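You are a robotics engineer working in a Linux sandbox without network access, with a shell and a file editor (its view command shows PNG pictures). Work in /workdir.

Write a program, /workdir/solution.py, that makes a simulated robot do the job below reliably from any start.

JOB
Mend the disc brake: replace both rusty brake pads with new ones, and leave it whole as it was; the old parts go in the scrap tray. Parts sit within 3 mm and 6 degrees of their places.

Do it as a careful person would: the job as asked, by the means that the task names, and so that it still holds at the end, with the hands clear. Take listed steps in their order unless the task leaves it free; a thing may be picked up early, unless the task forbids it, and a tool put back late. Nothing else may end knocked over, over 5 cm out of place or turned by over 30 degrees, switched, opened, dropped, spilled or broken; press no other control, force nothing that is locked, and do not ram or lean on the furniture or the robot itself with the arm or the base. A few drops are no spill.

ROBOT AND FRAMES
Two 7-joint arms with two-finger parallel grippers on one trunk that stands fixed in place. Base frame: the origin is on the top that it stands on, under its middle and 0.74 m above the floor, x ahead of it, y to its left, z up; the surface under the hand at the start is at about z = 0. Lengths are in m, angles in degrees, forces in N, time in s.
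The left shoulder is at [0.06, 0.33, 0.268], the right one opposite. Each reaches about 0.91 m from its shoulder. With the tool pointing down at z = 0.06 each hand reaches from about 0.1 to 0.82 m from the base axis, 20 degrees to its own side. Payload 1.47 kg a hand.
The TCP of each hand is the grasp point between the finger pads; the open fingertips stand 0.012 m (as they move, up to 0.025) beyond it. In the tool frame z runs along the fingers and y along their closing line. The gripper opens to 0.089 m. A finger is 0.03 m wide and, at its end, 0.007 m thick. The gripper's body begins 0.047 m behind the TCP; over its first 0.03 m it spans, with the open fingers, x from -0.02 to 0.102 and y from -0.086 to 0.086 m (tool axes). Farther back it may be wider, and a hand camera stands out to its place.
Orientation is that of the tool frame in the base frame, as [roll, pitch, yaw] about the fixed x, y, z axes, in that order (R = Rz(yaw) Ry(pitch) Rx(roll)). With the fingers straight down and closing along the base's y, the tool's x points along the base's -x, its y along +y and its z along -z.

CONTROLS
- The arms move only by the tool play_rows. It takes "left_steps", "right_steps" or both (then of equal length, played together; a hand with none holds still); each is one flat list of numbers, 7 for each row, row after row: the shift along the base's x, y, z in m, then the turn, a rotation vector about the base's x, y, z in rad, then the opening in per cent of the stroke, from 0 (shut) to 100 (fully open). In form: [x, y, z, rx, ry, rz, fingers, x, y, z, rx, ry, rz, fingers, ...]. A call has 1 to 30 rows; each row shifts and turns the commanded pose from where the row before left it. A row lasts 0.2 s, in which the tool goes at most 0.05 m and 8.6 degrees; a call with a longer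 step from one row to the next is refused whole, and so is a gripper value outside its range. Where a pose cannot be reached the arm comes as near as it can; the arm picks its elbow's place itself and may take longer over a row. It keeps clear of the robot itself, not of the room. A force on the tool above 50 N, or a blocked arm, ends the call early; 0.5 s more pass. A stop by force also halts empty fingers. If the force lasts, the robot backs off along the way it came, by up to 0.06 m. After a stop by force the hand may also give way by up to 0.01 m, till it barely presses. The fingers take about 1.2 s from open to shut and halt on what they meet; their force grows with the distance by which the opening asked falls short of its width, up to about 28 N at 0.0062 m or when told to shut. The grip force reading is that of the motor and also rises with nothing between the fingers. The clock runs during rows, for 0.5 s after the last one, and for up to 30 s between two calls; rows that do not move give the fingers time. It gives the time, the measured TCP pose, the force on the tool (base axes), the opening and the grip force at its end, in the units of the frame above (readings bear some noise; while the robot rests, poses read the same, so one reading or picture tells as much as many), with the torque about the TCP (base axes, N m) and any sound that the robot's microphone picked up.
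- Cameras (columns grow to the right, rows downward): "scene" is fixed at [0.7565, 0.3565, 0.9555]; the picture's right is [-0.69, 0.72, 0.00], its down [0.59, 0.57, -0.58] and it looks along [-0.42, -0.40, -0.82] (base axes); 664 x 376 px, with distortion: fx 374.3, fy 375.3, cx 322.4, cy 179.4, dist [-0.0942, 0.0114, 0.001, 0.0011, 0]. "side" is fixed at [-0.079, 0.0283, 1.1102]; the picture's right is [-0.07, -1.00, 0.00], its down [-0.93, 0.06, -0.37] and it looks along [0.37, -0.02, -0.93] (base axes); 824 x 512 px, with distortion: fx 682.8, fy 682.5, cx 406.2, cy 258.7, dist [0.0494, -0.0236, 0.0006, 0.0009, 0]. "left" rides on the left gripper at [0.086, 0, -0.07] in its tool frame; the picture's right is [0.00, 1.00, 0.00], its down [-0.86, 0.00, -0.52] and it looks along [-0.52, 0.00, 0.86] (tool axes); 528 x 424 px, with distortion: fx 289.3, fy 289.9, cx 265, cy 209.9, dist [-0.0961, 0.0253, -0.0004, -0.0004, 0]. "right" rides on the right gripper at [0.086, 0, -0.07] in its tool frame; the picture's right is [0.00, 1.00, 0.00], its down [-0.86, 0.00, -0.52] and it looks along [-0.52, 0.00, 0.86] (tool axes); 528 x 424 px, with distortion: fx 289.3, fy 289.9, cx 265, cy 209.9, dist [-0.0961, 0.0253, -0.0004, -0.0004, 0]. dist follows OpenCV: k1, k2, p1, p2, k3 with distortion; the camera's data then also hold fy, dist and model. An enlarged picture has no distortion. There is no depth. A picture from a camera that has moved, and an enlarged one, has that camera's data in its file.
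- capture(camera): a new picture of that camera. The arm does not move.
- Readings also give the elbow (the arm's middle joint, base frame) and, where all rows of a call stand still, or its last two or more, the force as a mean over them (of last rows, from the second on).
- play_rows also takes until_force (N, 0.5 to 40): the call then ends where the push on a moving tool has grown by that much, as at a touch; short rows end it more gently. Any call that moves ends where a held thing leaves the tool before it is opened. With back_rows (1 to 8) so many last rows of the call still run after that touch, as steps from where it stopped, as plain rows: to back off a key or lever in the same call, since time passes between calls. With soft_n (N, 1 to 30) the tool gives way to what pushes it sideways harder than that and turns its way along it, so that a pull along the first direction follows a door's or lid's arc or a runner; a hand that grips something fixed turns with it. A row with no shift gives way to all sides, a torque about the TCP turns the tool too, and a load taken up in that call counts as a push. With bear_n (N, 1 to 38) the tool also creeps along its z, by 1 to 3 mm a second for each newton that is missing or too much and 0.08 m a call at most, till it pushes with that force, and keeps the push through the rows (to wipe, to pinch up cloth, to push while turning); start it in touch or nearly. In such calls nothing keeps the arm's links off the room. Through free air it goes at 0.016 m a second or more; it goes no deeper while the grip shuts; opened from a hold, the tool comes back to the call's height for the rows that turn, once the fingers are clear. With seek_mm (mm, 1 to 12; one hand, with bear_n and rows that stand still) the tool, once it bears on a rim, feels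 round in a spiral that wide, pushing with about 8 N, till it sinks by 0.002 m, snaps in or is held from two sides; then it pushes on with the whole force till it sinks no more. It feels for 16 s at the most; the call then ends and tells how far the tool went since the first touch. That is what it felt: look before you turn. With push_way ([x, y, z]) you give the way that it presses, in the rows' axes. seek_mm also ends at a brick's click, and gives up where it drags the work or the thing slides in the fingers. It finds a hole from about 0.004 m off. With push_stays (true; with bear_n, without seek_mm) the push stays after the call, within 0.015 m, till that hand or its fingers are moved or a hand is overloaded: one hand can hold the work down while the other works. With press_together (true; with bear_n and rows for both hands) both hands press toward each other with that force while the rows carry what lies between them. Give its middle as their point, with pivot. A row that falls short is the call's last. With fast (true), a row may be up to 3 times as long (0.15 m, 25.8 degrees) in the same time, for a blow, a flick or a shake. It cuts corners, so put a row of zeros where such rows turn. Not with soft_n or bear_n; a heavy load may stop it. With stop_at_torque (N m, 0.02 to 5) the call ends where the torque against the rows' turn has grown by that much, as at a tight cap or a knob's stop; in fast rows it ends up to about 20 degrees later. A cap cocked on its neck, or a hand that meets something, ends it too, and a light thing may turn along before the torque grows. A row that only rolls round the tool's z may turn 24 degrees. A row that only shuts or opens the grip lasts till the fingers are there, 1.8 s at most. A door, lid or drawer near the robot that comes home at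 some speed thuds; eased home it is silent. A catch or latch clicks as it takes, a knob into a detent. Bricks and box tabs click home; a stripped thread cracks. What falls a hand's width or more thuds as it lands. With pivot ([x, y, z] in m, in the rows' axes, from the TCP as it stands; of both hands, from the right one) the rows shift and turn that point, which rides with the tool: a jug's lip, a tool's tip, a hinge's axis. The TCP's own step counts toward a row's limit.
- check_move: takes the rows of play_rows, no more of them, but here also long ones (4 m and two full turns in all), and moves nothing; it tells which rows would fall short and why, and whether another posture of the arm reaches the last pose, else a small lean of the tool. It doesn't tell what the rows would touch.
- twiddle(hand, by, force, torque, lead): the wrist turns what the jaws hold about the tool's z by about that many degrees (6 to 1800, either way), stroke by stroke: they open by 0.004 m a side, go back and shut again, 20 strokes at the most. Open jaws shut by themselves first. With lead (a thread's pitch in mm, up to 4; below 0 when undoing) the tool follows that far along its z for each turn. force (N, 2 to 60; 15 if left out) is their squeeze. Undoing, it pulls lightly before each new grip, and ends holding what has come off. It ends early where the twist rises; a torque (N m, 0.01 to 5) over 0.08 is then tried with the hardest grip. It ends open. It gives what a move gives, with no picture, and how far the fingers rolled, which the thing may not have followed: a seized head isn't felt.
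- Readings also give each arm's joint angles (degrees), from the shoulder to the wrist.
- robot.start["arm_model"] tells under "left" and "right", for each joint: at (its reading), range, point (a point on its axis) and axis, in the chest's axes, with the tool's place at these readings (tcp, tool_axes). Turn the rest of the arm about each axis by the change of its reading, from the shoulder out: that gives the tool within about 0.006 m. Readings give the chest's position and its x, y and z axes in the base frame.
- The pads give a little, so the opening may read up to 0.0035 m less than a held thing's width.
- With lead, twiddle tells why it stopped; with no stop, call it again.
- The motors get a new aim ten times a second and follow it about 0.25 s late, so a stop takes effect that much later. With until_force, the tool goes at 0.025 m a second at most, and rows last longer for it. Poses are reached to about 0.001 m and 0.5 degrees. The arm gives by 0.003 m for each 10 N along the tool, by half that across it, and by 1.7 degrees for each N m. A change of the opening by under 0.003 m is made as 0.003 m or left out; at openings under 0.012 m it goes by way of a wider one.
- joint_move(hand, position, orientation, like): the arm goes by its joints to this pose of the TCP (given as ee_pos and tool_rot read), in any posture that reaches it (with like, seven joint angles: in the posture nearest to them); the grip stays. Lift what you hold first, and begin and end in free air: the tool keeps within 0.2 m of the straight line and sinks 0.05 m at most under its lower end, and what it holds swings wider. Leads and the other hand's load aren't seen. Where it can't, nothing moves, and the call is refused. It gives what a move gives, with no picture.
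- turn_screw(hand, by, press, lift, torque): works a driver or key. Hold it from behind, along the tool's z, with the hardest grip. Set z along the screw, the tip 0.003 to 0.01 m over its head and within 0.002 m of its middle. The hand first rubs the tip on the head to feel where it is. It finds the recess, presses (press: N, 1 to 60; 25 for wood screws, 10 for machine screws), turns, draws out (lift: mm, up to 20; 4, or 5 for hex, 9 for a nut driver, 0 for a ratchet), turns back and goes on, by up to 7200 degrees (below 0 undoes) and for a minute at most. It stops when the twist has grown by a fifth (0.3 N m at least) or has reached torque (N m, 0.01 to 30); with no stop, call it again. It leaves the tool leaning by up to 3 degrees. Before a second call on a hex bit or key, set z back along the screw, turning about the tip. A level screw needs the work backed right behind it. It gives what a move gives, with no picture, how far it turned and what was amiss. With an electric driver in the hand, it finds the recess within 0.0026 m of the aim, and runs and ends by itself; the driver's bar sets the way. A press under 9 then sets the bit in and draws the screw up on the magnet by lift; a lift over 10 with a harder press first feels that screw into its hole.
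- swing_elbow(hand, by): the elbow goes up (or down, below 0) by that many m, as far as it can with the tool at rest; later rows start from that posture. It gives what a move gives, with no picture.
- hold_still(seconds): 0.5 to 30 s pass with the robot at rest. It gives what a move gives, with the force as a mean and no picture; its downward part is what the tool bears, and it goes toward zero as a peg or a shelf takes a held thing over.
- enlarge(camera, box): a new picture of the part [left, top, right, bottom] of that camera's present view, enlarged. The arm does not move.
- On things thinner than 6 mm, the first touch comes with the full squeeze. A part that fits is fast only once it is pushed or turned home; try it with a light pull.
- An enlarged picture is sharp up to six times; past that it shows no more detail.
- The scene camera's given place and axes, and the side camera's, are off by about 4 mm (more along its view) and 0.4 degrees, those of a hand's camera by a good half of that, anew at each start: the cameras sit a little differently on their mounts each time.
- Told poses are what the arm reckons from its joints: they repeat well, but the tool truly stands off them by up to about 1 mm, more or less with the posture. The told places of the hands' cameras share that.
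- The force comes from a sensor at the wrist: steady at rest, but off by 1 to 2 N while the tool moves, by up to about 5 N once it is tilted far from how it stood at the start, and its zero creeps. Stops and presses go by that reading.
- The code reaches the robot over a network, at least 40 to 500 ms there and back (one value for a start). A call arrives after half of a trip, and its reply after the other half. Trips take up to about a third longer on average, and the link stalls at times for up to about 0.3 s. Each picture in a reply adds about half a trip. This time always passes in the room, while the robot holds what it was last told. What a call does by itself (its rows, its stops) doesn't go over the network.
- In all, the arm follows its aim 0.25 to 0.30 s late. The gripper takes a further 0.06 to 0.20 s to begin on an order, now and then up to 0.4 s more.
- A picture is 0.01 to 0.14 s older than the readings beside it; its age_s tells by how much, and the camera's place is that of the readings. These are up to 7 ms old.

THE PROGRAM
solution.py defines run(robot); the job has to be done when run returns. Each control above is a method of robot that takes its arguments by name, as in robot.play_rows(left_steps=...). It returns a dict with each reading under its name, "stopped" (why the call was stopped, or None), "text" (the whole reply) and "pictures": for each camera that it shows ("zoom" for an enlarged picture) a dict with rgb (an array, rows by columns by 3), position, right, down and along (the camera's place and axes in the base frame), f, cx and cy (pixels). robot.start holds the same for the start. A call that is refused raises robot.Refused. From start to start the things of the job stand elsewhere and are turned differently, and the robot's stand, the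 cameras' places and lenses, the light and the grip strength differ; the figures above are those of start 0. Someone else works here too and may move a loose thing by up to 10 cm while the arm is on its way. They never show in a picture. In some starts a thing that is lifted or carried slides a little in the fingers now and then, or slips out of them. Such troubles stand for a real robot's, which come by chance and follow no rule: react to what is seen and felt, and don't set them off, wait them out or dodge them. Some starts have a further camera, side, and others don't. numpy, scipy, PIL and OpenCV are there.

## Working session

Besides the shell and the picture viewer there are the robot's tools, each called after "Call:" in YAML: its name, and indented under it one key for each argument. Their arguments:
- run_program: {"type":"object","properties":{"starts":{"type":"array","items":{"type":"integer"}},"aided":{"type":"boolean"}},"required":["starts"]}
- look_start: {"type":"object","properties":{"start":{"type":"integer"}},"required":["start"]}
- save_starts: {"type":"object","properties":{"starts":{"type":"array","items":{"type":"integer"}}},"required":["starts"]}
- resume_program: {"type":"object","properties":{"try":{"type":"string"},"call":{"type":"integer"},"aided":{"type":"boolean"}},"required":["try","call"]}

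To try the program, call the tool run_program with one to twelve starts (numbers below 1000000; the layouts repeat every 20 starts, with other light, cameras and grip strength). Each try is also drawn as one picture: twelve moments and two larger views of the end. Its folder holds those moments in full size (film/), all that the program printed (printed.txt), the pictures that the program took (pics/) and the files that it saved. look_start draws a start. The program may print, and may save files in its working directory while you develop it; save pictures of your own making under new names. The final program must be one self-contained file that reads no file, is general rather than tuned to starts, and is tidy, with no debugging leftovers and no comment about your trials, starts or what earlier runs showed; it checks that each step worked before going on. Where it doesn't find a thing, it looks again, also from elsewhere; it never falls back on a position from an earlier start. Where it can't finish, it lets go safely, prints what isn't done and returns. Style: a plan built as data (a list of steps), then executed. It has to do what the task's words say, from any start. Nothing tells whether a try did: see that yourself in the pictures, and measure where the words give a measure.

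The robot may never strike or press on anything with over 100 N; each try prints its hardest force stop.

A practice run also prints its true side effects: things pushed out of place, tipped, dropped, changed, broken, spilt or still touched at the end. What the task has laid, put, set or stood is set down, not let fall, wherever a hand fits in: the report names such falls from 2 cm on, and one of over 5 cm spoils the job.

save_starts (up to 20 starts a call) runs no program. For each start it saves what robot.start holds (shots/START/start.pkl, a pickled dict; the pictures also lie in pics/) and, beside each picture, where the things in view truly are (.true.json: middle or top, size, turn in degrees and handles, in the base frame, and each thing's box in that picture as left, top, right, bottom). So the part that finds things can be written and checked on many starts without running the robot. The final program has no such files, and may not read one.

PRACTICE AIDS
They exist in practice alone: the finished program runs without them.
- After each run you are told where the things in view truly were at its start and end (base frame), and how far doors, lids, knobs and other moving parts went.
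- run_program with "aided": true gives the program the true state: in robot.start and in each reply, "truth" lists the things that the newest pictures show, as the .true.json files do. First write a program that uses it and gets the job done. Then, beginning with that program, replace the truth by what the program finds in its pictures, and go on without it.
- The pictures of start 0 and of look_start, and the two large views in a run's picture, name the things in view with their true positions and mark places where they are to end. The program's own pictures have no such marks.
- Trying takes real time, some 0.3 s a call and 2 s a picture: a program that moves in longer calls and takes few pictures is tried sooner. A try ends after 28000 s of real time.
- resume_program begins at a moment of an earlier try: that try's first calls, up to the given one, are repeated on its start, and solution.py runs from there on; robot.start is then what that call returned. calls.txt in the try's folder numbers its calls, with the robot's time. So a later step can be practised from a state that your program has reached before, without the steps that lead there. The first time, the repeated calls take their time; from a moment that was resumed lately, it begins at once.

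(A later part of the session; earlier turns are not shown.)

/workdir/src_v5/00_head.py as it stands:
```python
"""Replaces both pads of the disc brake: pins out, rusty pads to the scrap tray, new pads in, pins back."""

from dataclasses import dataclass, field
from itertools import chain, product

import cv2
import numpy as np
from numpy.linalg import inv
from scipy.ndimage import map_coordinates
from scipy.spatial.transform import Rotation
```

```bash
cd /workdir && ls && wc -l src/*.py && cat build.py && cat loop.py && cat dbg.py
```

```text
build.py
dbg.py
dev.py
drop.py
ed.py
geo.py
ja.py
l2.py
lg.sh
lib0.py
loop.py
lst.py
mont.py
pics
pm.py
runs
shots
solution.py
src
src_v1
src_v2
src_v3
src_v4
src_v5
start0
t_a.py
t_b.py
t_c.py
t_f.py
t_g.py
t_h.py
t_h2.py
t_j.py
t_k.py
t_l.py
t_p.py
t_s.py
tr.py
v
x.py
   13 src/00_head.py
   56 src/10_geometry.py
  168 src/20_engine.py
  110 src/25_search.py
   43 src/30_models.py
  236 src/35_things.py
  306 src/40_hands.py
  470 src/50_steps.py
   97 src/60_plan.py
 1499 total
import glob,sys,re,base64
s=''.join(open(f).read() for f in sorted(glob.glob('/workdir/src/*.py')))
if 'final' in sys.argv:
    s=''.join(l for l in s.splitlines(True) if '#DBG' not in l)
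else:
    s+=open('/workdir/dbg.py').read()
    for a in sys.argv[1:]:
        s+='\n'+(open(a).read() if a.endswith('.py') else 'RESUME=%r\n'%base64.b64encode(open(a,'rb').read()))
open('/workdir/solution.py','w').write(s)
compile(s,'solution.py','exec'); print(len(s.splitlines()),'lines')
import random as _random
def let_fall(hand):
    wide=hand.load.grip.width+0.01; hand.left_at=carry(hand.held,hand.load.part.points.mean(0))
    log('DROPPED',hand.load.part.name,par(hand.held))
    hand.open(wide); hand.play([np.zeros(6)]*3); hand.open(0)
def run(robot):
    robot=Spy(robot); job=Job(robot); rng=_random.Random(str(robot.start['left_ee_pos'])+SALT)
    for step in PLAN[:3]+[clear('right')]: carry_out(job,step)
    hand=job.left; job.measure_brake(hand)
    job.unrack_pad(hand); home=hand.tool
    for k in range(CYCLES):
        try:
            if hand.load:
                goal=hand.holding_at(job.brake_for[hand]@pose((0,0.06,0.23)))
                f=rng.random(); at=home[:3,3]*(1-f)+goal[:3,3]*f; at[2]=rng.uniform(0.25,0.34) if f<0.5 else 0.34
                hand.travel(tool_at(at,rng.uniform(-30,170),rng.uniform(-20,0)))
                let_fall(hand)
            job.retrieve_pad(hand,NEW_PAD,lambda pad: not same_pad(pad,job.seen[RACKED_PAD]))
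            log('RETRIEVED')
        except (Trouble,robot.Refused) as t: log('TROUBLE',t)
SALT='b'; CYCLES=5


import pickle as _pickle
np.set_printoptions(precision=4, suppress=True, linewidth=200)
def par(P):
    return np.r_[P[:3,3]*1000,Rotation.from_matrix(P[:3,:3]).as_euler('xyz',degrees=True)].round(1)
_state={'n':0,'t':0}
def log(*a): print(f"[{_state['n']} {_state['t']:.0f}s]",*a,flush=True)
class Spy:
    def __init__(s,r):
        s._r=r; s.start=dict(r.start); s.Refused=r.Refused
        if 'left_ee_pos' not in s.start: s.start.update(r.hold_still(seconds=0.5)); _state['extra']=1
        s.start.setdefault('arm_model',{'left':{'point':[[0.06,0.33,0]]},'right':{'point':[[0.06,-0.33,0]]}})
        s.last=s.start
    def __getattr__(s,name):
        f=getattr(s._r,name)
        def g(**kw):
            if name=='play_rows' and DROP:
                r=DROP(s,kw)
                if r: s.last=r; return r
            r=f(**kw); _state['n']+=1
            if 'clock' in r: s.last=r; _state['t']=r['clock']
            if r.get('stopped'): log('   STOP',r['stopped'][:110],[(r[h+'_ee_pos'],r[h+'_force'],r[h+'_gripper_width']) for h in('left','right') if h+'_steps' in kw])
            if name in('capture','enlarge'):
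                p=dict(list(r['pictures'].values())[0]); p['truth']=r.get('truth'); p['cam']=kw['camera']
                p['state']={k:v for k,v in s.last.items() if k not in('pictures','truth','text')}
                _pickle.dump(p,open('p%03d.pkl'%_state['n'],'wb'))
            return r
        return g
import base64 as _b64, io as _io
RESUME=None
LAST=99
DROP=None
def _things(): return {k:v for k,v in globals().items() if isinstance(v,(Thing,Part))}
def _dump(job):
    names={id(v):k for k,v in _things().items()}
    class P(_pickle.Pickler):
        def persistent_id(s,o):
            if id(o) in names and isinstance(o,(Thing,Part)): return names[id(o)]
            if o is job.left: return 'left'
            if o is job.right: return 'right'
            if o is job.seen: return 'seen'
            if isinstance(o,(Load,View,Grip)): return (type(o).__name__,{k:v for k,v in vars(o).items() if k!='rgb'})
    f=_io.BytesIO()
    P(f).dump(dict(seen=dict(job.seen),job=vars(job),hands=[{k:v for k,v in vars(h).items() if k not in('robot','readings','rest','lookouts')} for h in(job.left,job.right)]))
    return f.getvalue()
def mark(job,step):
    log('==',step.what); _state['job']=job; _state['step']=step.what
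    _pickle.dump((_state['n'],([i for i,s in enumerate(PLAN) if s is step]+[0])[0],_dump(job)),open('state%03d.pkl'%_state['n'],'wb'))
def restore(job):
    if RESUME is None: return 0
    n,index,blob=_pickle.loads(_b64.b64decode(RESUME)); _state['n']=n+_state.get('extra',0)
    class U(_pickle.Unpickler):
        def persistent_load(s,p):
            if isinstance(p,tuple):
                o=object.__new__(globals()[p[0]]); vars(o).update(p[1]); return o
            return getattr(job,p) if p in('left','right','seen') else globals()[p]
    d=U(_io.BytesIO(blob)).load()
    job.seen.update(d['seen']); vars(job).update(d['job'])
    for h,v in zip((job.left,job.right),d['hands']): vars(h).update(v)
    return index
_print=print
def print(*a,**k):
    with open('log.txt','a') as f: _print(*a,file=f)
    if not str(a[0]).startswith('['): _print(*a,**k)
```

```bash
cd /workdir && cat src/00_head.py src/10_geometry.py src/40_hands.py
```

```text
"""Replaces both pads of the disc brake: pins out, rusty pads to the scrap tray, new pads in, pins back."""

from contextlib import suppress
from dataclasses import dataclass, field
from itertools import chain, islice, product

import cv2
import numpy as np
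from numpy.linalg import inv
from scipy.ndimage import map_coordinates
from scipy.spatial.transform import Rotation


# ---------------------------------------------------------------- geometry

def pose(at=(0, 0, 0), yaw=0, pitch=0, roll=0):
    """A 4 x 4 placement; the angles are in degrees."""
    matrix = np.eye(4)
    matrix[:3, :3] = Rotation.from_euler("xyz", [roll, pitch, yaw], degrees=True).as_matrix()
    matrix[:3, 3] = at
    return matrix


def twist(values):
    """The placement for a shift and a rotation vector."""
    matrix = pose(values[:3])
    matrix[:3, :3] = Rotation.from_rotvec(values[3:]).as_matrix()
    return matrix


def shifted(placement, x=0, y=0, z=0):
    """The placement moved along the base's axes."""
    return pose((x, y, z)) @ placement


def carry(placement, points):
    return np.asarray(points, float) @ placement[:3, :3].T + placement[:3, 3]


def heading(direction):
    return np.degrees(np.arctan2(direction[1], direction[0]))


def wrap(angle, low=-180, period=360):
    return (angle - low) % period + low


def angle_between(first, second):
    return np.degrees(Rotation.from_matrix(first[:3, :3].T @ second[:3, :3]).magnitude())


def gap_between(first, second):
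    return np.linalg.norm(first[:3, 3] - second[:3, 3])


def unit(vectors):
    return vectors / np.linalg.norm(vectors, axis=-1, keepdims=True)


def grid(xs, ys, zs):
    return np.stack(np.meshgrid(xs, ys, zs), -1).reshape(-1, 3).astype(float)


def frame(half_x, half_y, z, spacing=0.015):
    """Points round a level rectangle."""
    xs, ys = (np.linspace(-half, half, round(2 * half / spacing) + 1) for half in (half_x, half_y))
    return np.concatenate([grid(xs, [-half_y, half_y], [z]), grid([-half_x, half_x], ys[1:-1], [z])])


# ---------------------------------------------------------------- the hands

WRIST = (0, 0, -0.247)
LOWEST_PASSAGE = 0.135
APPROACH = pose((0, 0, -0.04))
ASIDES = ((0.03, -0.13), (-0.12, 0), (0.03, 0.13), (0.12, 0), (0, 0))


def hand_points(opening):
    """Points over the fingers, the gripper's body, its camera and the wrist, in the tool's frame."""
    inner, tip, across = opening / 2, fingertips(opening), np.linspace(-0.015, 0.015, 5)
    rounds = [np.insert(circle(0.05, 12), 2, z, 1) for z in np.arange(-0.09, -0.3, -0.03)]
    return np.concatenate([
        grid([-0.011, 0, 0.011], np.outer([-1, 1], inner + np.array([0, 0.0035, 0.007])), [tip]),
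        grid(across, np.outer([-1, 1], inner + np.array([0, 0.004, 0.008])), [tip - 0.005, tip - 0.014]),
        grid(across, [-inner - 0.012, inner + 0.012], [tip - 0.025]),
        grid([-0.015, 0.015], [-inner - 0.025, inner + 0.025], [tip - 0.045]),
        grid([-0.02, 0.02], np.linspace(-1, 1, 7) * (0.05 + 0.4 * opening), [-0.047, -0.07]),
        grid([0.05, 0.075, 0.102], [-0.025, 0, 0.025], [-0.047, -0.07, -0.1]), *rounds])


def way_between(start, end, stride, spin=None, sweep=8):
    """The tool's poses along a straight way, on which it turns about the vertical by `spin` degrees."""
    spin = wrap(tool_yaw(end) - tool_yaw(start)) if spin is None else spin
    lean = Rotation.from_matrix((inv(pose(yaw=spin) @ start) @ end)[:3, :3]).as_rotvec()
    count = 1 + int(max(gap_between(start, end) / stride, (abs(spin) + np.degrees(np.linalg.norm(lean))) / sweep))
    turn, shift = shifted(start, *-start[:3, 3]), (end - start)[:3, 3]
    return [pose(start[:3, 3] + shift * part, spin * part) @ turn @ twist((0, 0, 0, *lean * part))
            for part in np.linspace(0, 1, count + 1)]


def rows_along(way):
    return [(*(after - before)[:3, 3], *Rotation.from_matrix((after @ inv(before))[:3, :3]).as_rotvec())
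            for before, after in zip(way, way[1:])]


class Trouble(Exception):
    """A step did not work out; it may be tried again."""


class NotFound(Trouble):
    """A thing was looked for from all the lookouts in vain."""


@dataclass
class Load:
    """The part that a hand holds, its grip on it, and where the part sits in the tool's frame."""
    part: Part
    grip: Grip
    placement: np.ndarray


class Hand:
    """One arm with its gripper and its camera."""

    def __init__(self, robot, side, seen):
        self.robot, self.side, self.seen = robot, side, seen
        self.outward = 1 if side == "left" else -1
        self.readings = robot.start
        self.shoulder = np.add(robot.start["chest position"], robot.start["arm_model"][side]["point"][0])
        self.opening = 100
        self.load, self.left_at = None, None
        self.lens, self.shift, self.gain = None, np.zeros(3), np.ones(3)
        self.rest = tool_at((0.28, 0.46 * self.outward, 0.42), 50 * self.outward, 10)
        self.lookouts = [tool_at((x, y * self.outward, z), yaw * self.outward, pitch) for x, y, z, yaw, pitch in (
            (0.32, 0.22, 0.4, 0, 20), (0.36, 0.36, 0.36, 20, 20), (0.33, 0.04, 0.36, 0, 15),
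            (0.36, 0.25, 0.36, 90, 20), (0.3, 0.2, 0.36, 0, 35), (0.5, 0.2, 0.38, 0, 20),
            (0.5, -0.05, 0.38, 0, 20), (0.3, -0.12, 0.36, 0, 20))]

    @property
    def tool(self):
        roll, pitch, yaw = self.readings[f"{self.side}_tool_rot"]
        return pose(self.readings[f"{self.side}_ee_pos"], yaw, pitch, roll)

    @property
    def width(self):
        return self.readings[f"{self.side}_gripper_width"]

    @property
    def force(self):
        return np.array(self.readings[f"{self.side}_force"], float)

    @property
    def held(self):
        return self.tool @ self.load.placement

    def holding_at(self, placement):
        """The tool's pose that brings the load to a placement."""
        return placement @ inv(self.load.placement)

    def points(self):
        """Points over the hand and its load, in the tool's frame."""
        load = [carry(self.load.placement, self.load.part.points)] if self.load else []
        return np.concatenate([hand_points(self.width), *load])

    # -- moving

    def steps(self, rows):
        return {f"{self.side}_steps": [float(value) for row in rows for value in (*row, self.opening)]}

    def play(self, rows, **options):
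        """Plays the rows and tells whether they all ran. Raises Trouble if the load got lost."""
        for first in range(0, len(rows), 30):
            before = self.tool
            self.readings = self.robot.play_rows(**self.steps(rows[first:first + 30]), **options)
            stopped = self.readings["stopped"]
            if self.load and stopped:
                self.readings = self.robot.hold_still(seconds=0.5)
            if self.load and self.width < 0.6 * self.load.grip.width:
                log("LOST", self.load.part.name, par(self.held), stopped)  #DBG
                part, last = self.load.part, (self.tool if stopped else before) @ self.load.placement
                self.load, self.left_at = None, carry(last, part.points.mean(0))
                raise Trouble(f"{part.name} slipped out of the fingers")
            if stopped:
                return False
        return True

    def rows_to(self, target, stride, spin=None):
        return rows_along(way_between(self.tool, target, stride, spin))

    def move(self, target, stride=0.04, spin=None, slack=0.015):
        """Goes to a pose along a way that should be free."""
        if not self.play(self.rows_to(target, stride, spin)):
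            raise Trouble(f"the {self.side} arm was stopped: {self.readings['stopped']}")
        if gap_between(self.tool, target) > slack or angle_between(self.tool, target) > 5:
            log("short", par(target), par(self.tool), self.readings[f"{self.side}_joint angles"])  #DBG
            raise Trouble(f"the {self.side} arm fell short of its aim")

    def settle(self, target):
        """Goes to a nearby pose and takes up what is left over."""
        for _ in range(3):
            self.move(target, 0.02)
            if gap_between(self.tool, target) < 0.0005 and angle_between(self.tool, target) < 0.3:
                return

    def feel(self, target, force, stride=0.005):
        """Goes slowly to a pose; False if a touch ended the move before."""
        return self.play(self.rows_to(target, stride), until_force=force)

    def bearing(self, tool):
        return heading(carry(tool, WRIST) - self.shoulder)

    def wound(self, tool, least=-5):
        """How far the last joint stands from its one end, in degrees, with the tool at a pose."""
        return wrap(self.outward * (tool_yaw(tool) - self.bearing(tool)), least)

    def route(self, target):
        """The legs, as (pose, spin), up, across and down to a pose: no higher than need be, and turning the way
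        that the wrist allows."""
        winding = self.wound(target) - self.wound(self.tool, self.readings[f"{self.side}_joint angles"][6])
        spin = self.bearing(target) - self.bearing(self.tool) + self.outward * winding
        if gap_between(self.tool, target) < 0.03 and angle_between(self.tool, target) + abs(spin) < 20:
            return [(target, spin)]
        floor = LOWEST_PASSAGE if BRAKE in self.seen else 0.23
        for height in np.arange(0.165, 0.37, 0.02):
            start, end = (shifted(tool, z=max(0, height - tool[2, 3])) for tool in (self.tool, target))
            points = np.concatenate([carry(tool, self.points()) for tool in way_between(start, end, 0.015, spin)])
            if points[:, 2].min() > floor and clearance(self.seen, points) > 0.02:
                break
        rise, sink = gap_between(self.tool, start) > 0.003, gap_between(end, target) > 0.003
        return [(start, 0)] * int(rise) + ([(end, spin), (target, 0)] if sink else [(target, spin)])

    def travel(self, target):
        for tool, spin in self.route(target):
            self.move(tool, spin=spin, slack=0.015 if tool is target else 0.04)

    def unwind(self):
        """The arm's posture drifts as it goes to and fro; this takes it back, high over the bench."""
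        joints = self.readings[f"{self.side}_joint angles"]
        if max(abs(joints[2]), abs(joints[4]), -joints[1]) > 70:
            log("unwind", joints)  #DBG
            with suppress(Trouble):
                self.travel(self.lookouts[0])
            roll, pitch, yaw = Rotation.from_matrix(self.lookouts[0][:3, :3]).as_euler("xyz", degrees=True)
            with suppress(self.robot.Refused):
                self.readings = self.robot.joint_move(
                    hand=self.side, position=self.lookouts[0][:3, 3].tolist(), orientation=[roll, pitch, yaw],
                    like=list(self.robot.start[f"{self.side}_joint angles"]))
            log("unwound", self.readings[f"{self.side}_joint angles"])  #DBG

    def cramped(self, tool):
        """Whether the wrist would be too near the shoulder for the arm to work well."""
        offset = carry(tool, WRIST) - self.shoulder
        return np.linalg.norm(offset[:2]) < 0.16 or np.linalg.norm(offset) < 0.22

    def reaches(self, target):
        if self.cramped(target):
            return False
        way = [self.tool]
        for tool, spin in self.route(target):
            way += way_between(way[-1], tool, 0.1, spin, 30)[1:]
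        return "every row is in reach" in self.robot.check_move(**self.steps(rows_along(way)[:30]))["text"]

    # -- gripping

    def open(self, width=STROKE):
        self.load, self.opening = None, 100 * min(1, width / STROKE)
        self.play([np.zeros(6)])

    def let_go(self):
        """Opens the fingers a little and rises clear."""
        self.left_at = carry(self.held, self.load.part.points.mean(0))
        self.open(self.load.grip.width + self.load.grip.play)
        self.move(shifted(self.tool, z=0.045), 0.015)

    def pick(self, part, placement, grip):
        """Feels its way round a part from nearby and grips it."""
        target, opening = placement @ grip.tool, min(STROKE, grip.width + grip.play)
        self.open(opening)
        self.settle(target @ APPROACH)
        if not self.feel(target @ pose((0, 0, grip.deeper)), 5, 0.003):
            log("touched", par(inv(target) @ self.tool))  #DBG
            if (inv(target) @ self.tool)[2, 3] < -0.002:
                self.move(target @ APPROACH, 0.01)
                raise Trouble(f"the fingers met something on their way to {part.name}")
            self.move(self.tool @ pose((0, 0, fingertips(opening) - fingertips(grip.width) - 0.0003)))
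        elif not grip.deeper:
            self.settle(target)
        self.open(0)
        if abs(self.width - grip.width) > 0.003:
            log("gripped width", self.width)  #DBG
            self.open(self.width + 0.005)
            self.move(target @ APPROACH, 0.01)
            raise Trouble(f"the fingers did not get hold of {part.name}")
        self.load = Load(part, grip, inv(self.tool) @ placement)

    # -- looking

    def picture(self, point=None, zoom=1):
        if zoom == 1:
            return self.robot.capture(camera=self.side)["pictures"][self.side]
        half = self.lens.size / zoom / 2
        middle = np.clip(self.lens.project(carry(inv(self.tool), point)), half, self.lens.size - half)
        box = [int(value) for value in (*(middle - half), *(middle + half))]
        return self.robot.enlarge(camera=self.side, box=box)["pictures"]["zoom"]

    def look(self, point=None, zoom=1):
        return View(self.picture(point, zoom), self.shift, self.gain)

    def look_from(self, vantage, point=None, zoom=1):
        if not self.load:
            self.unwind()
        self.travel(vantage)
        if not self.load and self.width < 0.02:
            self.open()
        return self.look(point, zoom)

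    def calibrate(self):
        """Learns the camera's shift from its own open fingers and its colour cast from the grey bench."""
        self.open()
        pictures = []
        for lookout in self.lookouts:
            self.travel(lookout)
            pictures.append(self.picture())
            self.shift, support = camera_shift(pictures[-2:])
            log("calibration", self.side, self.shift * 1e3, support)  #DBG
            if support > 0.8:
                grey = np.median(pictures[0]["rgb"][:250].reshape(-1, 3), 0)
                self.lens, self.gain = View(on_tool(pictures[0])), grey.mean() / grey
                return
        raise Trouble(f"the {self.side} camera does not show its own fingers clearly")

    def overhead(self, point, aside=(0, 0)):
        """The tool's pose, high above everything, with its camera over a point or `aside` of it."""
        at = carry(pose((point[0], point[1], 0), heading(np.subtract(point, self.shoulder))), (*aside, 0))
        return pose(at, heading(at - self.shoulder) + 40 * self.outward) @ tool_at((0.05, 0, 0.31), pitch=22)

    def sightings(self, thing, first=(), count=2):
        """Likely places of a thing, from one lookout after another."""
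        for lookout in chain(first, self.lookouts):
            if self.reaches(lookout):
                yield from thing.find(self.look_from(lookout), lookout[:3, 3], 0.4, 0.18, 2 * count)[:count]

    def locate(self, thing):
        """Brings the hand to its close look at a thing; returns the thing's placement and that view."""
        for place in chain([self.seen[thing]] if thing in self.seen else [], self.sightings(thing)):
            for _ in range(3):
                vantage = pose(place[:3, 3] * [1, 1, 0], heading(place[:3, 0])) @ thing.vantage
                while clearance(self.seen, carry(vantage, self.points())) < 0.015 and vantage[2, 3] < 0.35:
                    vantage = shifted(vantage, z=0.02)
                view = self.look_from(vantage, carry(place, thing.aim), thing.zoom)
                found = thing.find(view, place[:3, 3], 0.15)
                if not found:
                    break
                before, place = place, found[0]
                self.seen[thing] = place
                if gap_between(before, place) < 0.02 and angle_between(before, place) < 15:
                    return place, view
        raise NotFound(f"{thing.name} was not found")

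    def find_fallen(self, part, wanted):
        """Looks for a part wherever it may have fallen, till views from several sides show one that is wanted."""
        tried = []
        for glimpse in self.sightings(part.glimpse, [] if self.left_at is None else [self.overhead(self.left_at)], 20):
            spot = carry(glimpse, part.glimpse.pattern.anchor)
            if any(np.linalg.norm(spot - other) < part.reach for other in tried):
                continue
            tried.append(spot)
            vantages = filter(self.reaches, (self.overhead(spot, aside) for aside in ASIDES))
            views = [self.look_from(vantage, spot, part.zoom) for vantage in islice(vantages, 3)]
            log("   spot", spot, len(views))  #DBG
            for placement in part.find(views, spot) if len(views) > 1 else ():
                if wanted(placement):
                    return placement, views
        raise NotFound(f"{part.name} was not found")
```

```bash
cd /workdir && cat src/50_steps.py
```

```text
# ---------------------------------------------------------------- the job

PIN_SEATS = {"right": pose((-0.0645, -0.028, 0.1495)), "left": pose((-0.0645, 0.028, 0.1495))}
PAD_SEATS = {"near": pose((-0.0228, 0, 0.096)), "far": pose((0.0228, 0, 0.096), yaw=180)}
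BEHIND_PIN = tool_at((-0.0155, 0, 0.015))
PIN_FORCE, PIN_ROCK, PIN_PRESS = 13, 18, 34
PIN_BINDS, PIN_FREE, PIN_AT_FACE = 0.044, 0.054, PIN_LENGTH - HEAD_LENGTH
HOLE_MIDDLE = 0.0295
OPEN_SPOTS = grid([0.22, 0.18, 0.14], [0, -0.04, 0.04, -0.08, 0.08], [0])
TRAY_FLOOR = grid(np.linspace(-0.095, 0.095, 30), np.linspace(-0.052, 0.052, 16), [0.012])
TRAY_RIM = frame(0.106, 0.0635, 0.043, 0.005)
GIVE_ALONG, GIVE_ACROSS = 0.0005, 0.00015


def shows_lining(pad, eye):
    return carry(inv(pad), eye)[0] > 0


def right_way_round(pad, part, view):
    """The pad's placement, turned about if the view shows its other face."""
    lining_shows = share(view, part.colour, carry(pad, PAD_BACK)) < 0.5
    return pad @ pose(yaw=180 * (lining_shows != shows_lining(pad, view.origin)))


def stands_out(pin, seat):
    return gap_between(pin, seat @ pose((HOLE_MIDDLE, 0, 0))) - HOLE_MIDDLE


def pin_at(seat, out, droop=0, yaw=0):
    """A pin that stands out beyond its seat, pivoted in its hole."""
    return seat @ pose((HOLE_MIDDLE, 0, 0), yaw, -droop) @ pose((-HOLE_MIDDLE - out, 0, 0))


def droop_at(out):
    """How far a pin that is left alone in its hole droops, as it runs out of support."""
    return np.interp(out, (0.035, 0.053, 0.064, 0.068, 0.071), (0, 2.7, 4.5, 6.3, 9))


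def lies_in_tray(pad, tray):
    body = carry(inv(tray) @ pad, PAD_POINTS)
    return np.all(np.abs(body[:, :2]) < (0.112, 0.07)) and body[:, 2].mean() < 0.045


def same_pad(first, second):
    return np.linalg.norm(carry(first, (0, 0, TAB_MIDDLE)) - carry(second, (0, 0, TAB_MIDDLE))) < 0.012


class Job:
    """The hands, what they have seen, and the steps that they can do."""

    def __init__(self, robot):
        self.seen = {}
        self.left, self.right = Hand(robot, "left", self.seen), Hand(robot, "right", self.seen)
        self.brake_for = {}
        self.empty_slots = list(PAD_SEATS)
        self.failed_grips = []
        self.tray_covered, self.none_outside = 0, False

    # -- looking

    def look_round(self, hand, *things):
        hand.calibrate()
        view = hand.look()
        for thing in things:
            found = thing.find(view, (0.36, 0.2 * hand.outward), 0.36, slack=0.18)
            if found:
                self.seen[thing] = found[0]
        if BRAKE in self.seen:
            self.seen[TABS] = self.seen[BRAKE]

    def measure_brake(self, hand):
        """Fits the caliper in this hand's own close view, so that the arm's errors cancel out."""
        rough, view = hand.locate(BRAKE)
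        guesses = [rough @ pose((0, y, 0), yaw) for y, yaw in product((0, 0.007, -0.007), (0, 4, -4, 8, -8))]
        brake, support = best_fit(CALIPER_EDGES, view, guesses, (0.005, 0.005, 0.003, 0.2, 0.2, 3))
        log("brake", hand.side, par(brake), support)  #DBG
        if support < 0.6:
            raise Trouble("the caliper is not seen clearly")
        self.seen[BRAKE] = self.seen[TABS] = self.brake_for[hand] = brake
        return brake, view

    def look_at_hole(self, hand, side):
        """The seat of a pin, and the pin if it is in its hole."""
        brake, view = self.measure_brake(hand)
        seat, mask = brake @ PIN_SEATS[side], brass(view)
        head = grid(np.linspace(0.002, 0.022, 6), [-0.004, 0.004], [0.002])
        places = np.array([(out, droop_at(out), yaw) for out in np.arange(-0.002, 0.074, 0.002) for yaw in range(-4, 5, 2)])
        shares = np.array([sample(mask, view.project(carry(pin_at(seat, *place), head))).mean() for place in places])
        if shares.max() < 0.6:
            return seat, None
        out, droop, yaw = places[shares > 0.97 * shares.max()].mean(0)
        pin, support = best_fit(HEAD_EDGES, view, [pin_at(seat, out + more, droop, yaw) for more in (0, 0.004, -0.004)],
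                                (0.003, 0.002, 0.0003, 0, 0, 1), 0.7)
        log("pin in hole", round(out, 4), "out", round(stands_out(pin, seat), 4), par(inv(seat) @ pin), support)  #DBG
        return seat, pin

    @staticmethod
    def measure_pin(hand):
        """Finds where the pin sits in the fingers."""
        view = hand.look(carry(hand.held, (0.04, 0, 0)), 2.2)
        guesses = [hand.held @ pose((x, 0, z), pitch=pitch)
                   for pitch, x, z in product((0, 10, -10), (0, 0.004, -0.004), (0, -0.004, 0.004, -0.008))]
        pin, support = best_fit(GRIPPED_HEAD_EDGES, view, guesses, (0.004, 0.0003, 0.004, 0, 4, 0.3), 0.85)
        log("pin in hand", par(inv(hand.held) @ pin), par(pin), support)  #DBG
        if support > 0.6:
            hand.load.placement = inv(hand.tool) @ pin

    def measure_pad(self, hand):
        """Finds where the pad sits in the fingers; it may have slid in them or swung about the grip.

        A pad that cannot be made out, or that hangs by the very tip of its tab, is set down to be gripped afresh.
        """
        part = hand.load.part
        view = hand.look(carry(hand.held, (0, 0, 0.05)), 1.3)
        grip, looks = hand.tool @ pose((0, 0, GRIP_DEPTH)), part.pattern.looks([view], hand.held[:3, 3])
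        slides = grid(np.arange(-0.012, 0.013, 0.003), [0], np.arange(-0.009, 0.031, 0.003)) @ grip[:3, :3].T
        guesses = []
        for swing in range(-60, 61, 5):
            swung = grip @ pose(pitch=swing) @ inv(grip) @ hand.held
            scores = part.pattern.scores(looks, swung, slides) - 3 * np.linalg.norm(slides, axis=1) - 0.002 * abs(swing)
            guesses.append((scores.max(), shifted(swung, *slides[scores.argmax()])))
        guesses = [guess for _, guess in sorted(guesses, key=lambda entry: -entry[0])]
        about = inv(guesses[0]) @ right_way_round(guesses[0], part, view)
        model = pad_edges(part.edges[0].cue, shows_lining(hand.held @ about, view.origin), held=True)
        pad, support = best_fit(model, view, [guess @ about for guess in (hand.held, *guesses)],
                                (0.005, 0.002, 0.005, 1, 5, 2), 0.82)
        log("pad in hand", par(inv(hand.held) @ pad), par(pad), "tool", par(inv(pad) @ hand.tool), support)  #DBG
        hand.load.placement = inv(hand.tool) @ pad
        if support < 0.45 or carry(inv(pad) @ hand.tool, (0, 0, fingertips(TAB_WIDTH)))[2] > 0.106:
            self.set_down(hand)
            raise Trouble(f"{part.name} does not sit well in the fingers")

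    # -- checks

    def pin_stands_out(self, hand, side, least, most):
        seat, pin = self.look_at_hole(hand, side)
        return pin is not None and least < stands_out(pin, seat) < most

    def tray_holds_more(self, hand):
        """A slight change in the tray counts only once no rusty pad has been found outside it."""
        tray, view = hand.locate(TRAY)
        growth = 1 - share(view, yellow, carry(tray, TRAY_FLOOR)) - self.tray_covered
        plainly = growth > 0.08 and share(view, yellow, carry(tray, TRAY_RIM)) > 0.9
        log("tray growth", growth, "rim", share(view, yellow, carry(tray, TRAY_RIM)))  #DBG
        if not (plainly or self.none_outside and growth > 0.005):
            return False
        self.tray_covered, self.none_outside = self.tray_covered + growth, False
        return True

    def brake_holds(self, hand, count):
        brake, view = self.measure_brake(hand)
        self.empty_slots = []
        for place, seat in PAD_SEATS.items():
            pad, support = fit(pad_edges(GREEN, lowest=0.07), [view], brake @ seat, (0.0003, 0.001, 0.003, 1, 0.2, 0.5))
            there = share(view, green, carry(brake @ seat, TAB_ROOT))
            log("pad seated", place, par(inv(brake @ seat) @ pad), support, there)  #DBG
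            if there < 0.6 or support < 0.6 or gap_between(pad, brake @ seat) > 0.005:
                self.empty_slots.append(place)
        return len(PAD_SEATS) - len(self.empty_slots) >= count

    # -- fallen parts

    def room_for(self, tool, grip):
        """How clear the opened hand stays, on its last way to a pose, of the bench and of what stands on it."""
        points = hand_points(grip.width + grip.play)
        tips = points[:, 2] > fingertips(grip.width + grip.play) - 0.006
        way = carry(tool, np.concatenate([points[~tips], carry(APPROACH, points)]))
        tips = carry(tool, points[tips]) + (0, 0, 0.002)
        return min(clearance(self.seen, way, [TABS]) - 0.003, way[:, 2].min(),
                   clearance(self.seen, tips, [TABS]), tips[:, 2].min())

    def choose_grip(self, hand, part, placement):
        """The plainest grip for which there is room and reach, if any."""
        def drawbacks(grip):
            tool = placement @ grip.tool
            outreach = carry(tool, (0.1, 0, -0.07))[0] - tool[0, 3]
            return (lean(tool) + 40 * grip.makeshift + 50 * outreach + 100 * self.failed_grips.count(grip)
                    + 40 * (not 8 < hand.wound(tool) < 352) + 20000 * max(0, 0.002 - self.room_for(tool, grip)))

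        for grip in sorted((grip for grip in part.grips if lean(placement @ grip.tool) < 62), key=drawbacks):
            if self.room_for(placement @ grip.tool, grip) > -0.003 and hand.reaches(placement @ grip.tool):
                log("grip", part.grips.index(grip), grip.width, grip.makeshift, par(placement @ grip.tool), self.room_for(placement @ grip.tool, grip))  #DBG
                return grip
        return None

    def pick_fallen(self, hand, part, wanted):
        """Finds a fallen part and lifts it; False if this hand cannot get at it."""
        placement, views = hand.find_fallen(part, wanted)
        if part is PIN:
            placement = pose(placement[:3, 3], heading(placement[:3, 0]), -np.degrees(np.arcsin(placement[2, 0])))
        else:
            squarest = max(views, key=lambda view: abs(carry(inv(placement), view.origin)[0]))
            placement = right_way_round(placement, part, squarest)
        hand.left_at = carry(placement, part.points.mean(0))
        grip = self.choose_grip(hand, part, placement)
        if grip is None:
            return False
        self.failed_grips.append(grip)
        ready = placement @ grip.tool @ APPROACH
        above = shifted(ready, z=max(0.02, 0.17 - ready[2, 3]))
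        hand.open(grip.width + grip.play)
        hand.travel(above)
        if not hand.feel(ready, 6):
            hand.move(above)
            raise Trouble(f"the hand met something on its way to {part.name}")
        hand.pick(part, placement, grip)
        self.failed_grips.clear()
        hand.move(ready, 0.006)
        hand.move(above, 0.015)
        return True

    def retrieve(self, hand, part, wanted):
        """Picks up a fallen part. One that lies awkwardly is first shifted into the open, by either hand."""
        for _ in range(3):
            if not self.pick_fallen(hand, part, wanted):
                self.hand_over(hand, part, wanted)
            elif hand.load.grip.makeshift:
                self.set_down(hand)
            else:
                return
        raise Trouble(f"{part.name} could not be gripped as the job needs")

    def hand_over(self, hand, part, wanted):
        """Has the other hand bring a fallen part within this one's reach."""
        other = self.left if hand is self.right else self.right
        other.left_at = hand.left_at
        self.stand_back(hand)
        try:
            if not self.pick_fallen(other, part, wanted):
                raise Trouble(f"{part.name} lies where neither hand can get at it")
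        finally:
            self.stand_back(other)
            hand.left_at, other.left_at = other.left_at, None

    def retrieve_pad(self, hand, part, wanted):
        """Picks up a fallen pad by its tab, so that it hangs from the fingers."""
        self.retrieve(hand, part, wanted)
        if lean(inv(hand.load.placement)) > 40:
            self.straighten_pad(hand)

    def straighten_pad(self, hand):
        """Swings a pad that was gripped crosswise in line with the fingers, with its foot on the caliper's side."""
        gripped = inv(hand.load.placement)
        turned = gripped[1, 1] < 0
        wall = self.seen[BRAKE] @ pose((0, -hand.outward * CALIPER_SIDE, 0.122), 90 * hand.outward)

        def swung(pitch, gap=0.0):
            pad = wall @ pose((-gap, 0, 0), pitch=-8 - 0.4 * pitch) @ pose((-0.0025 if turned else -0.0125, 0, 0))
            return pad @ tool_at((0, 0, TAB_NECK), pitch=pitch) @ pose((0, 0, 0.003 - fingertips(TAB_WIDTH)))

        hand.travel(swung(lean(gripped), 0.015))
        for pitch in np.linspace(lean(gripped), 0, 6):
            hand.feel(swung(pitch), 30)
        hand.load.placement = inv(tab_grip(0, turned).tool)
        hand.move(shifted(swung(0, 0.01), z=0.08) @ pose(pitch=15), 0.015)
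        self.measure_pad(hand)  #DBG

    def set_down(self, hand):
        """Puts the load on the bench, as it hangs, where there is most room to grip it afresh."""
        part, body = hand.load.part, carry(hand.held, hand.load.part.points)
        underside = np.append(body.mean(0)[:2], body[:, 2].min())
        regrip = min((hand.held @ grip.tool for grip in part.grips if not grip.makeshift), key=lean)
        points = np.concatenate([carry(hand.tool, hand.points()), carry(regrip, hand_points(0.04))])
        moves = [pose(spot, yaw) @ pose(-underside) for spot in OPEN_SPOTS for yaw in range(0, 360, 45)]
        for move in sorted(moves, key=lambda move: -min(0.03, clearance(self.seen, carry(move, points)))):
            if all(20 < hand.wound(move @ tool) < 340 and hand.reaches(move @ tool) for tool in (hand.tool, regrip)):
                over = shifted(move @ hand.tool, z=0.14 - (move @ hand.tool)[2, 3])
                hand.travel(over)
                hand.feel(shifted(over, z=-0.13), 3)
                return hand.let_go()
        raise Trouble(f"there is no room to set {part.name} down")

    # -- pins

    @staticmethod
    def work_pin(hand, seat, goal):
        """Slides the held pin along its hole till it stands out by `goal` or stalls.

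        The pin can bind harder than the fingers hold it, so it is rocked under a bounded force,
        while the hand gives way to what pushes it sideways.
        """
        way = np.sign(stands_out(hand.held, seat) - goal) * seat[:3, 0]
        goal_point, roll, progress = carry(seat, (-goal, 0, 0)), 0, [0.0]

        def stroke(advance, new_roll):
            across = hand.force - (hand.force @ way) * way
            axis = pose(hand.held[:3, 3], heading(seat[:3, 0]))
            rocked = axis @ pose(roll=new_roll - roll) @ inv(axis) @ hand.tool
            hand.play(hand.rows_to(shifted(rocked, *(advance * way + GIVE_ACROSS * across)), 0.003))

        for _ in range(60):
            before = hand.held[:3, 3]
            remaining = (goal_point - before) @ way
            if remaining < 0.0003 or len(progress) > 5 and sum(progress[-3:]) < 0.0005:
                break
            new_roll = -PIN_ROCK if roll > 0 else PIN_ROCK
            preload = 0.7 * GIVE_ALONG * (PIN_FORCE + hand.force @ way)
            stroke(min(min(progress[-1], remaining) + preload, 0.006), new_roll)
            roll = new_roll
            progress.append((hand.held[:3, 3] - before) @ way)
        log("worked", len(progress), "out", round(stands_out(hand.held, seat), 4), "mm/stroke", (np.array(progress) * 1e3).round(1)[2::3], hand.force)  #DBG
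        stroke(0.7 * GIVE_ALONG * hand.force @ way, 0)

    def take_pin(self, hand, side):
        """Grips a pin in its hole, or wherever it has fallen."""
        _, pin = self.look_at_hole(hand, side)
        if pin is None:
            return self.retrieve(hand, PIN, lambda found: found[2, 3] < 0.1)
        hand.move(shifted(pin @ HEAD_GRIP.tool, z=0.09))
        hand.pick(PIN, pin, HEAD_GRIP)

    def slide_pin(self, hand, side, goal):
        """Slides the held pin till it stands out by `goal`, and leaves it resting in its hole."""
        seat = self.brake_for[hand] @ PIN_SEATS[side]
        if stands_out(hand.held, seat) > PIN_AT_FACE - 0.005:
            self.enter_pin(hand, seat)
        if stands_out(hand.held, seat) > PIN_BINDS > goal:
            self.measure_pin(hand)
            hand.move(hand.holding_at(pin_at(seat, stands_out(hand.held, seat))), 0.003)
            hand.feel(hand.holding_at(pin_at(seat, PIN_BINDS)), 8)
            log("pushed to", stands_out(hand.held, seat), hand.force)  #DBG
        if min(goal, stands_out(hand.held, seat)) < PIN_BINDS:
            self.work_pin(hand, seat, min(goal, PIN_FREE))
        elif hand.feel(hand.holding_at(pin_at(seat, goal)), 10, 0.003):
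            hand.move(hand.holding_at(pin_at(seat, goal, 0.7 * droop_at(goal))), 0.002)
        hand.let_go()

    def enter_pin(self, hand, seat):
        """Brings the tip of a loose pin into its hole."""
        def standing_out(distance, y=0.0, z=0.0):
            return hand.holding_at(seat @ pose((-distance, y, z)))

        hand.travel(standing_out(PIN_AT_FACE + 0.03))
        for y, z in ((0, 0), (0, 0.002), (0, -0.002), (0.002, 0), (-0.002, 0), (0, 0.004), (0, -0.004)):
            self.measure_pin(hand)
            hand.settle(standing_out(PIN_AT_FACE + 0.006, y, z))
            hand.feel(standing_out(PIN_AT_FACE - 0.009, y, z), 4, 0.003)
            log("entered", y, z, stands_out(hand.held, seat), hand.force)  #DBG
            if stands_out(hand.held, seat) < PIN_AT_FACE - 0.005:
                return
            hand.move(standing_out(PIN_AT_FACE + 0.03))
        raise Trouble("the pin does not find its hole")

    def press_pin(self, hand, side):
        """Pushes the pin home with the side of the shut fingers."""
        seat, pin = self.look_at_hole(hand, side)
        if pin is None:
            raise Trouble("the pin is not in its hole")
        ready = seat @ pose((-stands_out(pin, seat) - 0.008, 0, 0)) @ BEHIND_PIN
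        hand.open(0)
        hand.move(shifted(ready, z=0.05))
        hand.settle(ready)
        hand.feel(seat @ pose((PIN_PRESS * GIVE_ALONG, 0, 0)) @ BEHIND_PIN, PIN_PRESS, 0.002)
        log("pressed", par(inv(seat @ BEHIND_PIN) @ hand.tool), hand.force)  #DBG
        hand.play(hand.rows_to(ready, 0.01))
        hand.move(shifted(ready, z=0.05))

    # -- pads

    def pull_pad(self, hand, part, places):
        """Lifts a pad out of one of the slots; False if there is none, or if that has failed before."""
        brake, view = self.measure_brake(hand)
        for pad in (brake @ PAD_SEATS[place] for place in places):
            grip = PULL_GRIPS[shows_lining(pad, view.origin)]
            log("there", share(view, part.colour, carry(pad, TAB_ROOT)))  #DBG
            if share(view, part.colour, carry(pad, TAB_ROOT)) > 0.7 and self.failed_grips.count(grip) < 2:
                self.failed_grips.append(grip)
                hand.travel(shifted(pad @ grip.tool @ APPROACH, z=0.03))
                hand.pick(part, pad, grip)
                self.failed_grips.clear()
                hand.move(shifted(pad @ grip.tool, z=0.04), 0.006)
                hand.move(shifted(pad @ grip.tool, z=0.09), 0.012)
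                return True
        return False

    def take_rusty_pad(self, hand, place):
        def wanted(pad):
            return not (place == "near" and same_pad(pad, self.seen[BRAKE] @ PAD_SEATS["far"])
                        or lies_in_tray(pad, self.seen[TRAY]))

        try:
            return self.pull_pad(hand, RUSTY_PAD, [place]) or self.retrieve_pad(hand, RUSTY_PAD, wanted)
        except NotFound:
            self.none_outside = True
            raise

    def lay_pad(self, hand, foot_x):
        tray, _ = hand.locate(TRAY)
        self.measure_pad(hand)
        foot = tray @ pose((foot_x, 0, FLOOR + 0.008))
        reach = carry(pose(pitch=25) @ TOOL_DOWN, (0, 0, GRIP_DEPTH) - hand.load.placement[:3, 3])
        first_tilt, radius = np.degrees(np.arctan2(reach[0], reach[2])), np.linalg.norm(reach)

        def leaning(tilt):
            grip = carry(pose(pitch=tilt), (0, 0, radius))
            return foot @ tool_at(grip, pitch=25) @ pose((0, 0, -GRIP_DEPTH))

        hand.move(shifted(leaning(first_tilt), z=0.05))
        for tilt in np.linspace(first_tilt, 83, 2 + int(abs(83 - first_tilt) / 15)):
            if not hand.feel(leaning(tilt), 14):
                break
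        log("laid", first_tilt, radius, par(hand.tool), hand.force)  #DBG
        hand.let_go()

    def take_new_pad(self, hand):
        """Takes a pad that sits badly in its slot, else one that has fallen, else the next from the holder."""
        def wanted(pad):
            seated = [self.seen[BRAKE] @ seat for place, seat in PAD_SEATS.items() if place not in self.empty_slots]
            racked = [self.seen[RACKED_PAD]] if RACKED_PAD in self.seen else []
            return not any(same_pad(pad, other) for other in seated + racked)

        if self.pull_pad(hand, NEW_PAD, self.empty_slots):
            return
        ways = [lambda: self.unrack_pad(hand), lambda: self.retrieve_pad(hand, NEW_PAD, wanted)]
        first, second = ways if hand.left_at is None else reversed(ways)
        try:
            first()
        except NotFound:
            second()

    def unrack_pad(self, hand):
        rough, view = hand.locate(RACKED_PAD)
        lining = share(view, green, carry(rough, PAD_BACK)) < 0.5
        pad, support = fit(pad_edges(GREEN, lowest=0.045), [view], rough, (0.003, 0.003, 0.002, 0.5, 1, 2),
                           (0.004, 0.002, 0.001))
        log("racked pad", lining, par(pad), support)  #DBG
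        pad = pad @ pose(yaw=180 * lining)
        grip = tab_grip(-20, lining if len(self.empty_slots) == 2 else "far" in self.empty_slots)
        hand.travel(pad @ grip.tool @ APPROACH)
        hand.pick(NEW_PAD, pad, grip)
        del self.seen[RACKED_PAD]
        if RACK not in self.seen:
            self.seen[RACKED_PAD] = RACKED_PAD.faced(pad @ pose((RACK_PITCH, 0, 0)))
        self.seen[RACK] = pad @ pose((RACK_PITCH / 2, 0, -0.01))
        hand.move(shifted(hand.tool, z=0.04), 0.006)

    def seat_pad(self, hand):
        place = min(self.empty_slots, key=lambda place: abs(wrap(tool_yaw(hand.holding_at(PAD_SEATS[place])))))
        seat = self.brake_for[hand] @ PAD_SEATS[place]
        top = CALIPER_TOP - seat[2, 3]

        def raised(height, inward=0.0):
            return hand.holding_at(seat @ pose((inward, 0, height)))

        hand.travel(raised(top + 0.03))
        for inward in (0, -0.001, 0.001):
            self.measure_pad(hand)
            hand.settle(raised(top + 0.005, 0.002))
            if hand.feel(raised(top - 0.01, 0.002), 6):
                hand.settle(raised(top - 0.01, inward))
                hand.feel(raised(-0.004, inward), 8)
            log("pad down", par(inv(seat) @ hand.held), hand.force)  #DBG
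            if (inv(seat) @ hand.held)[2, 3] < 0.008:
                break
            hand.move(raised(top + 0.03), 0.01)
        else:
            raise Trouble("the pad does not go down into its slot")
        hand.let_go()

    def stand_back(self, hand):
        """Goes to rest. A part still in hand is left in the caliper if it sits in it, else set down on the bench."""
        if hand.load:
            points = carry(inv(self.seen[BRAKE]) @ hand.held, hand.load.part.points)
            if np.any(np.all(np.abs(points) < (0.04, 0.045, CALIPER_TOP), axis=1)):
                hand.let_go()
            else:
                self.set_down(hand)
        hand.travel(hand.rest)
```

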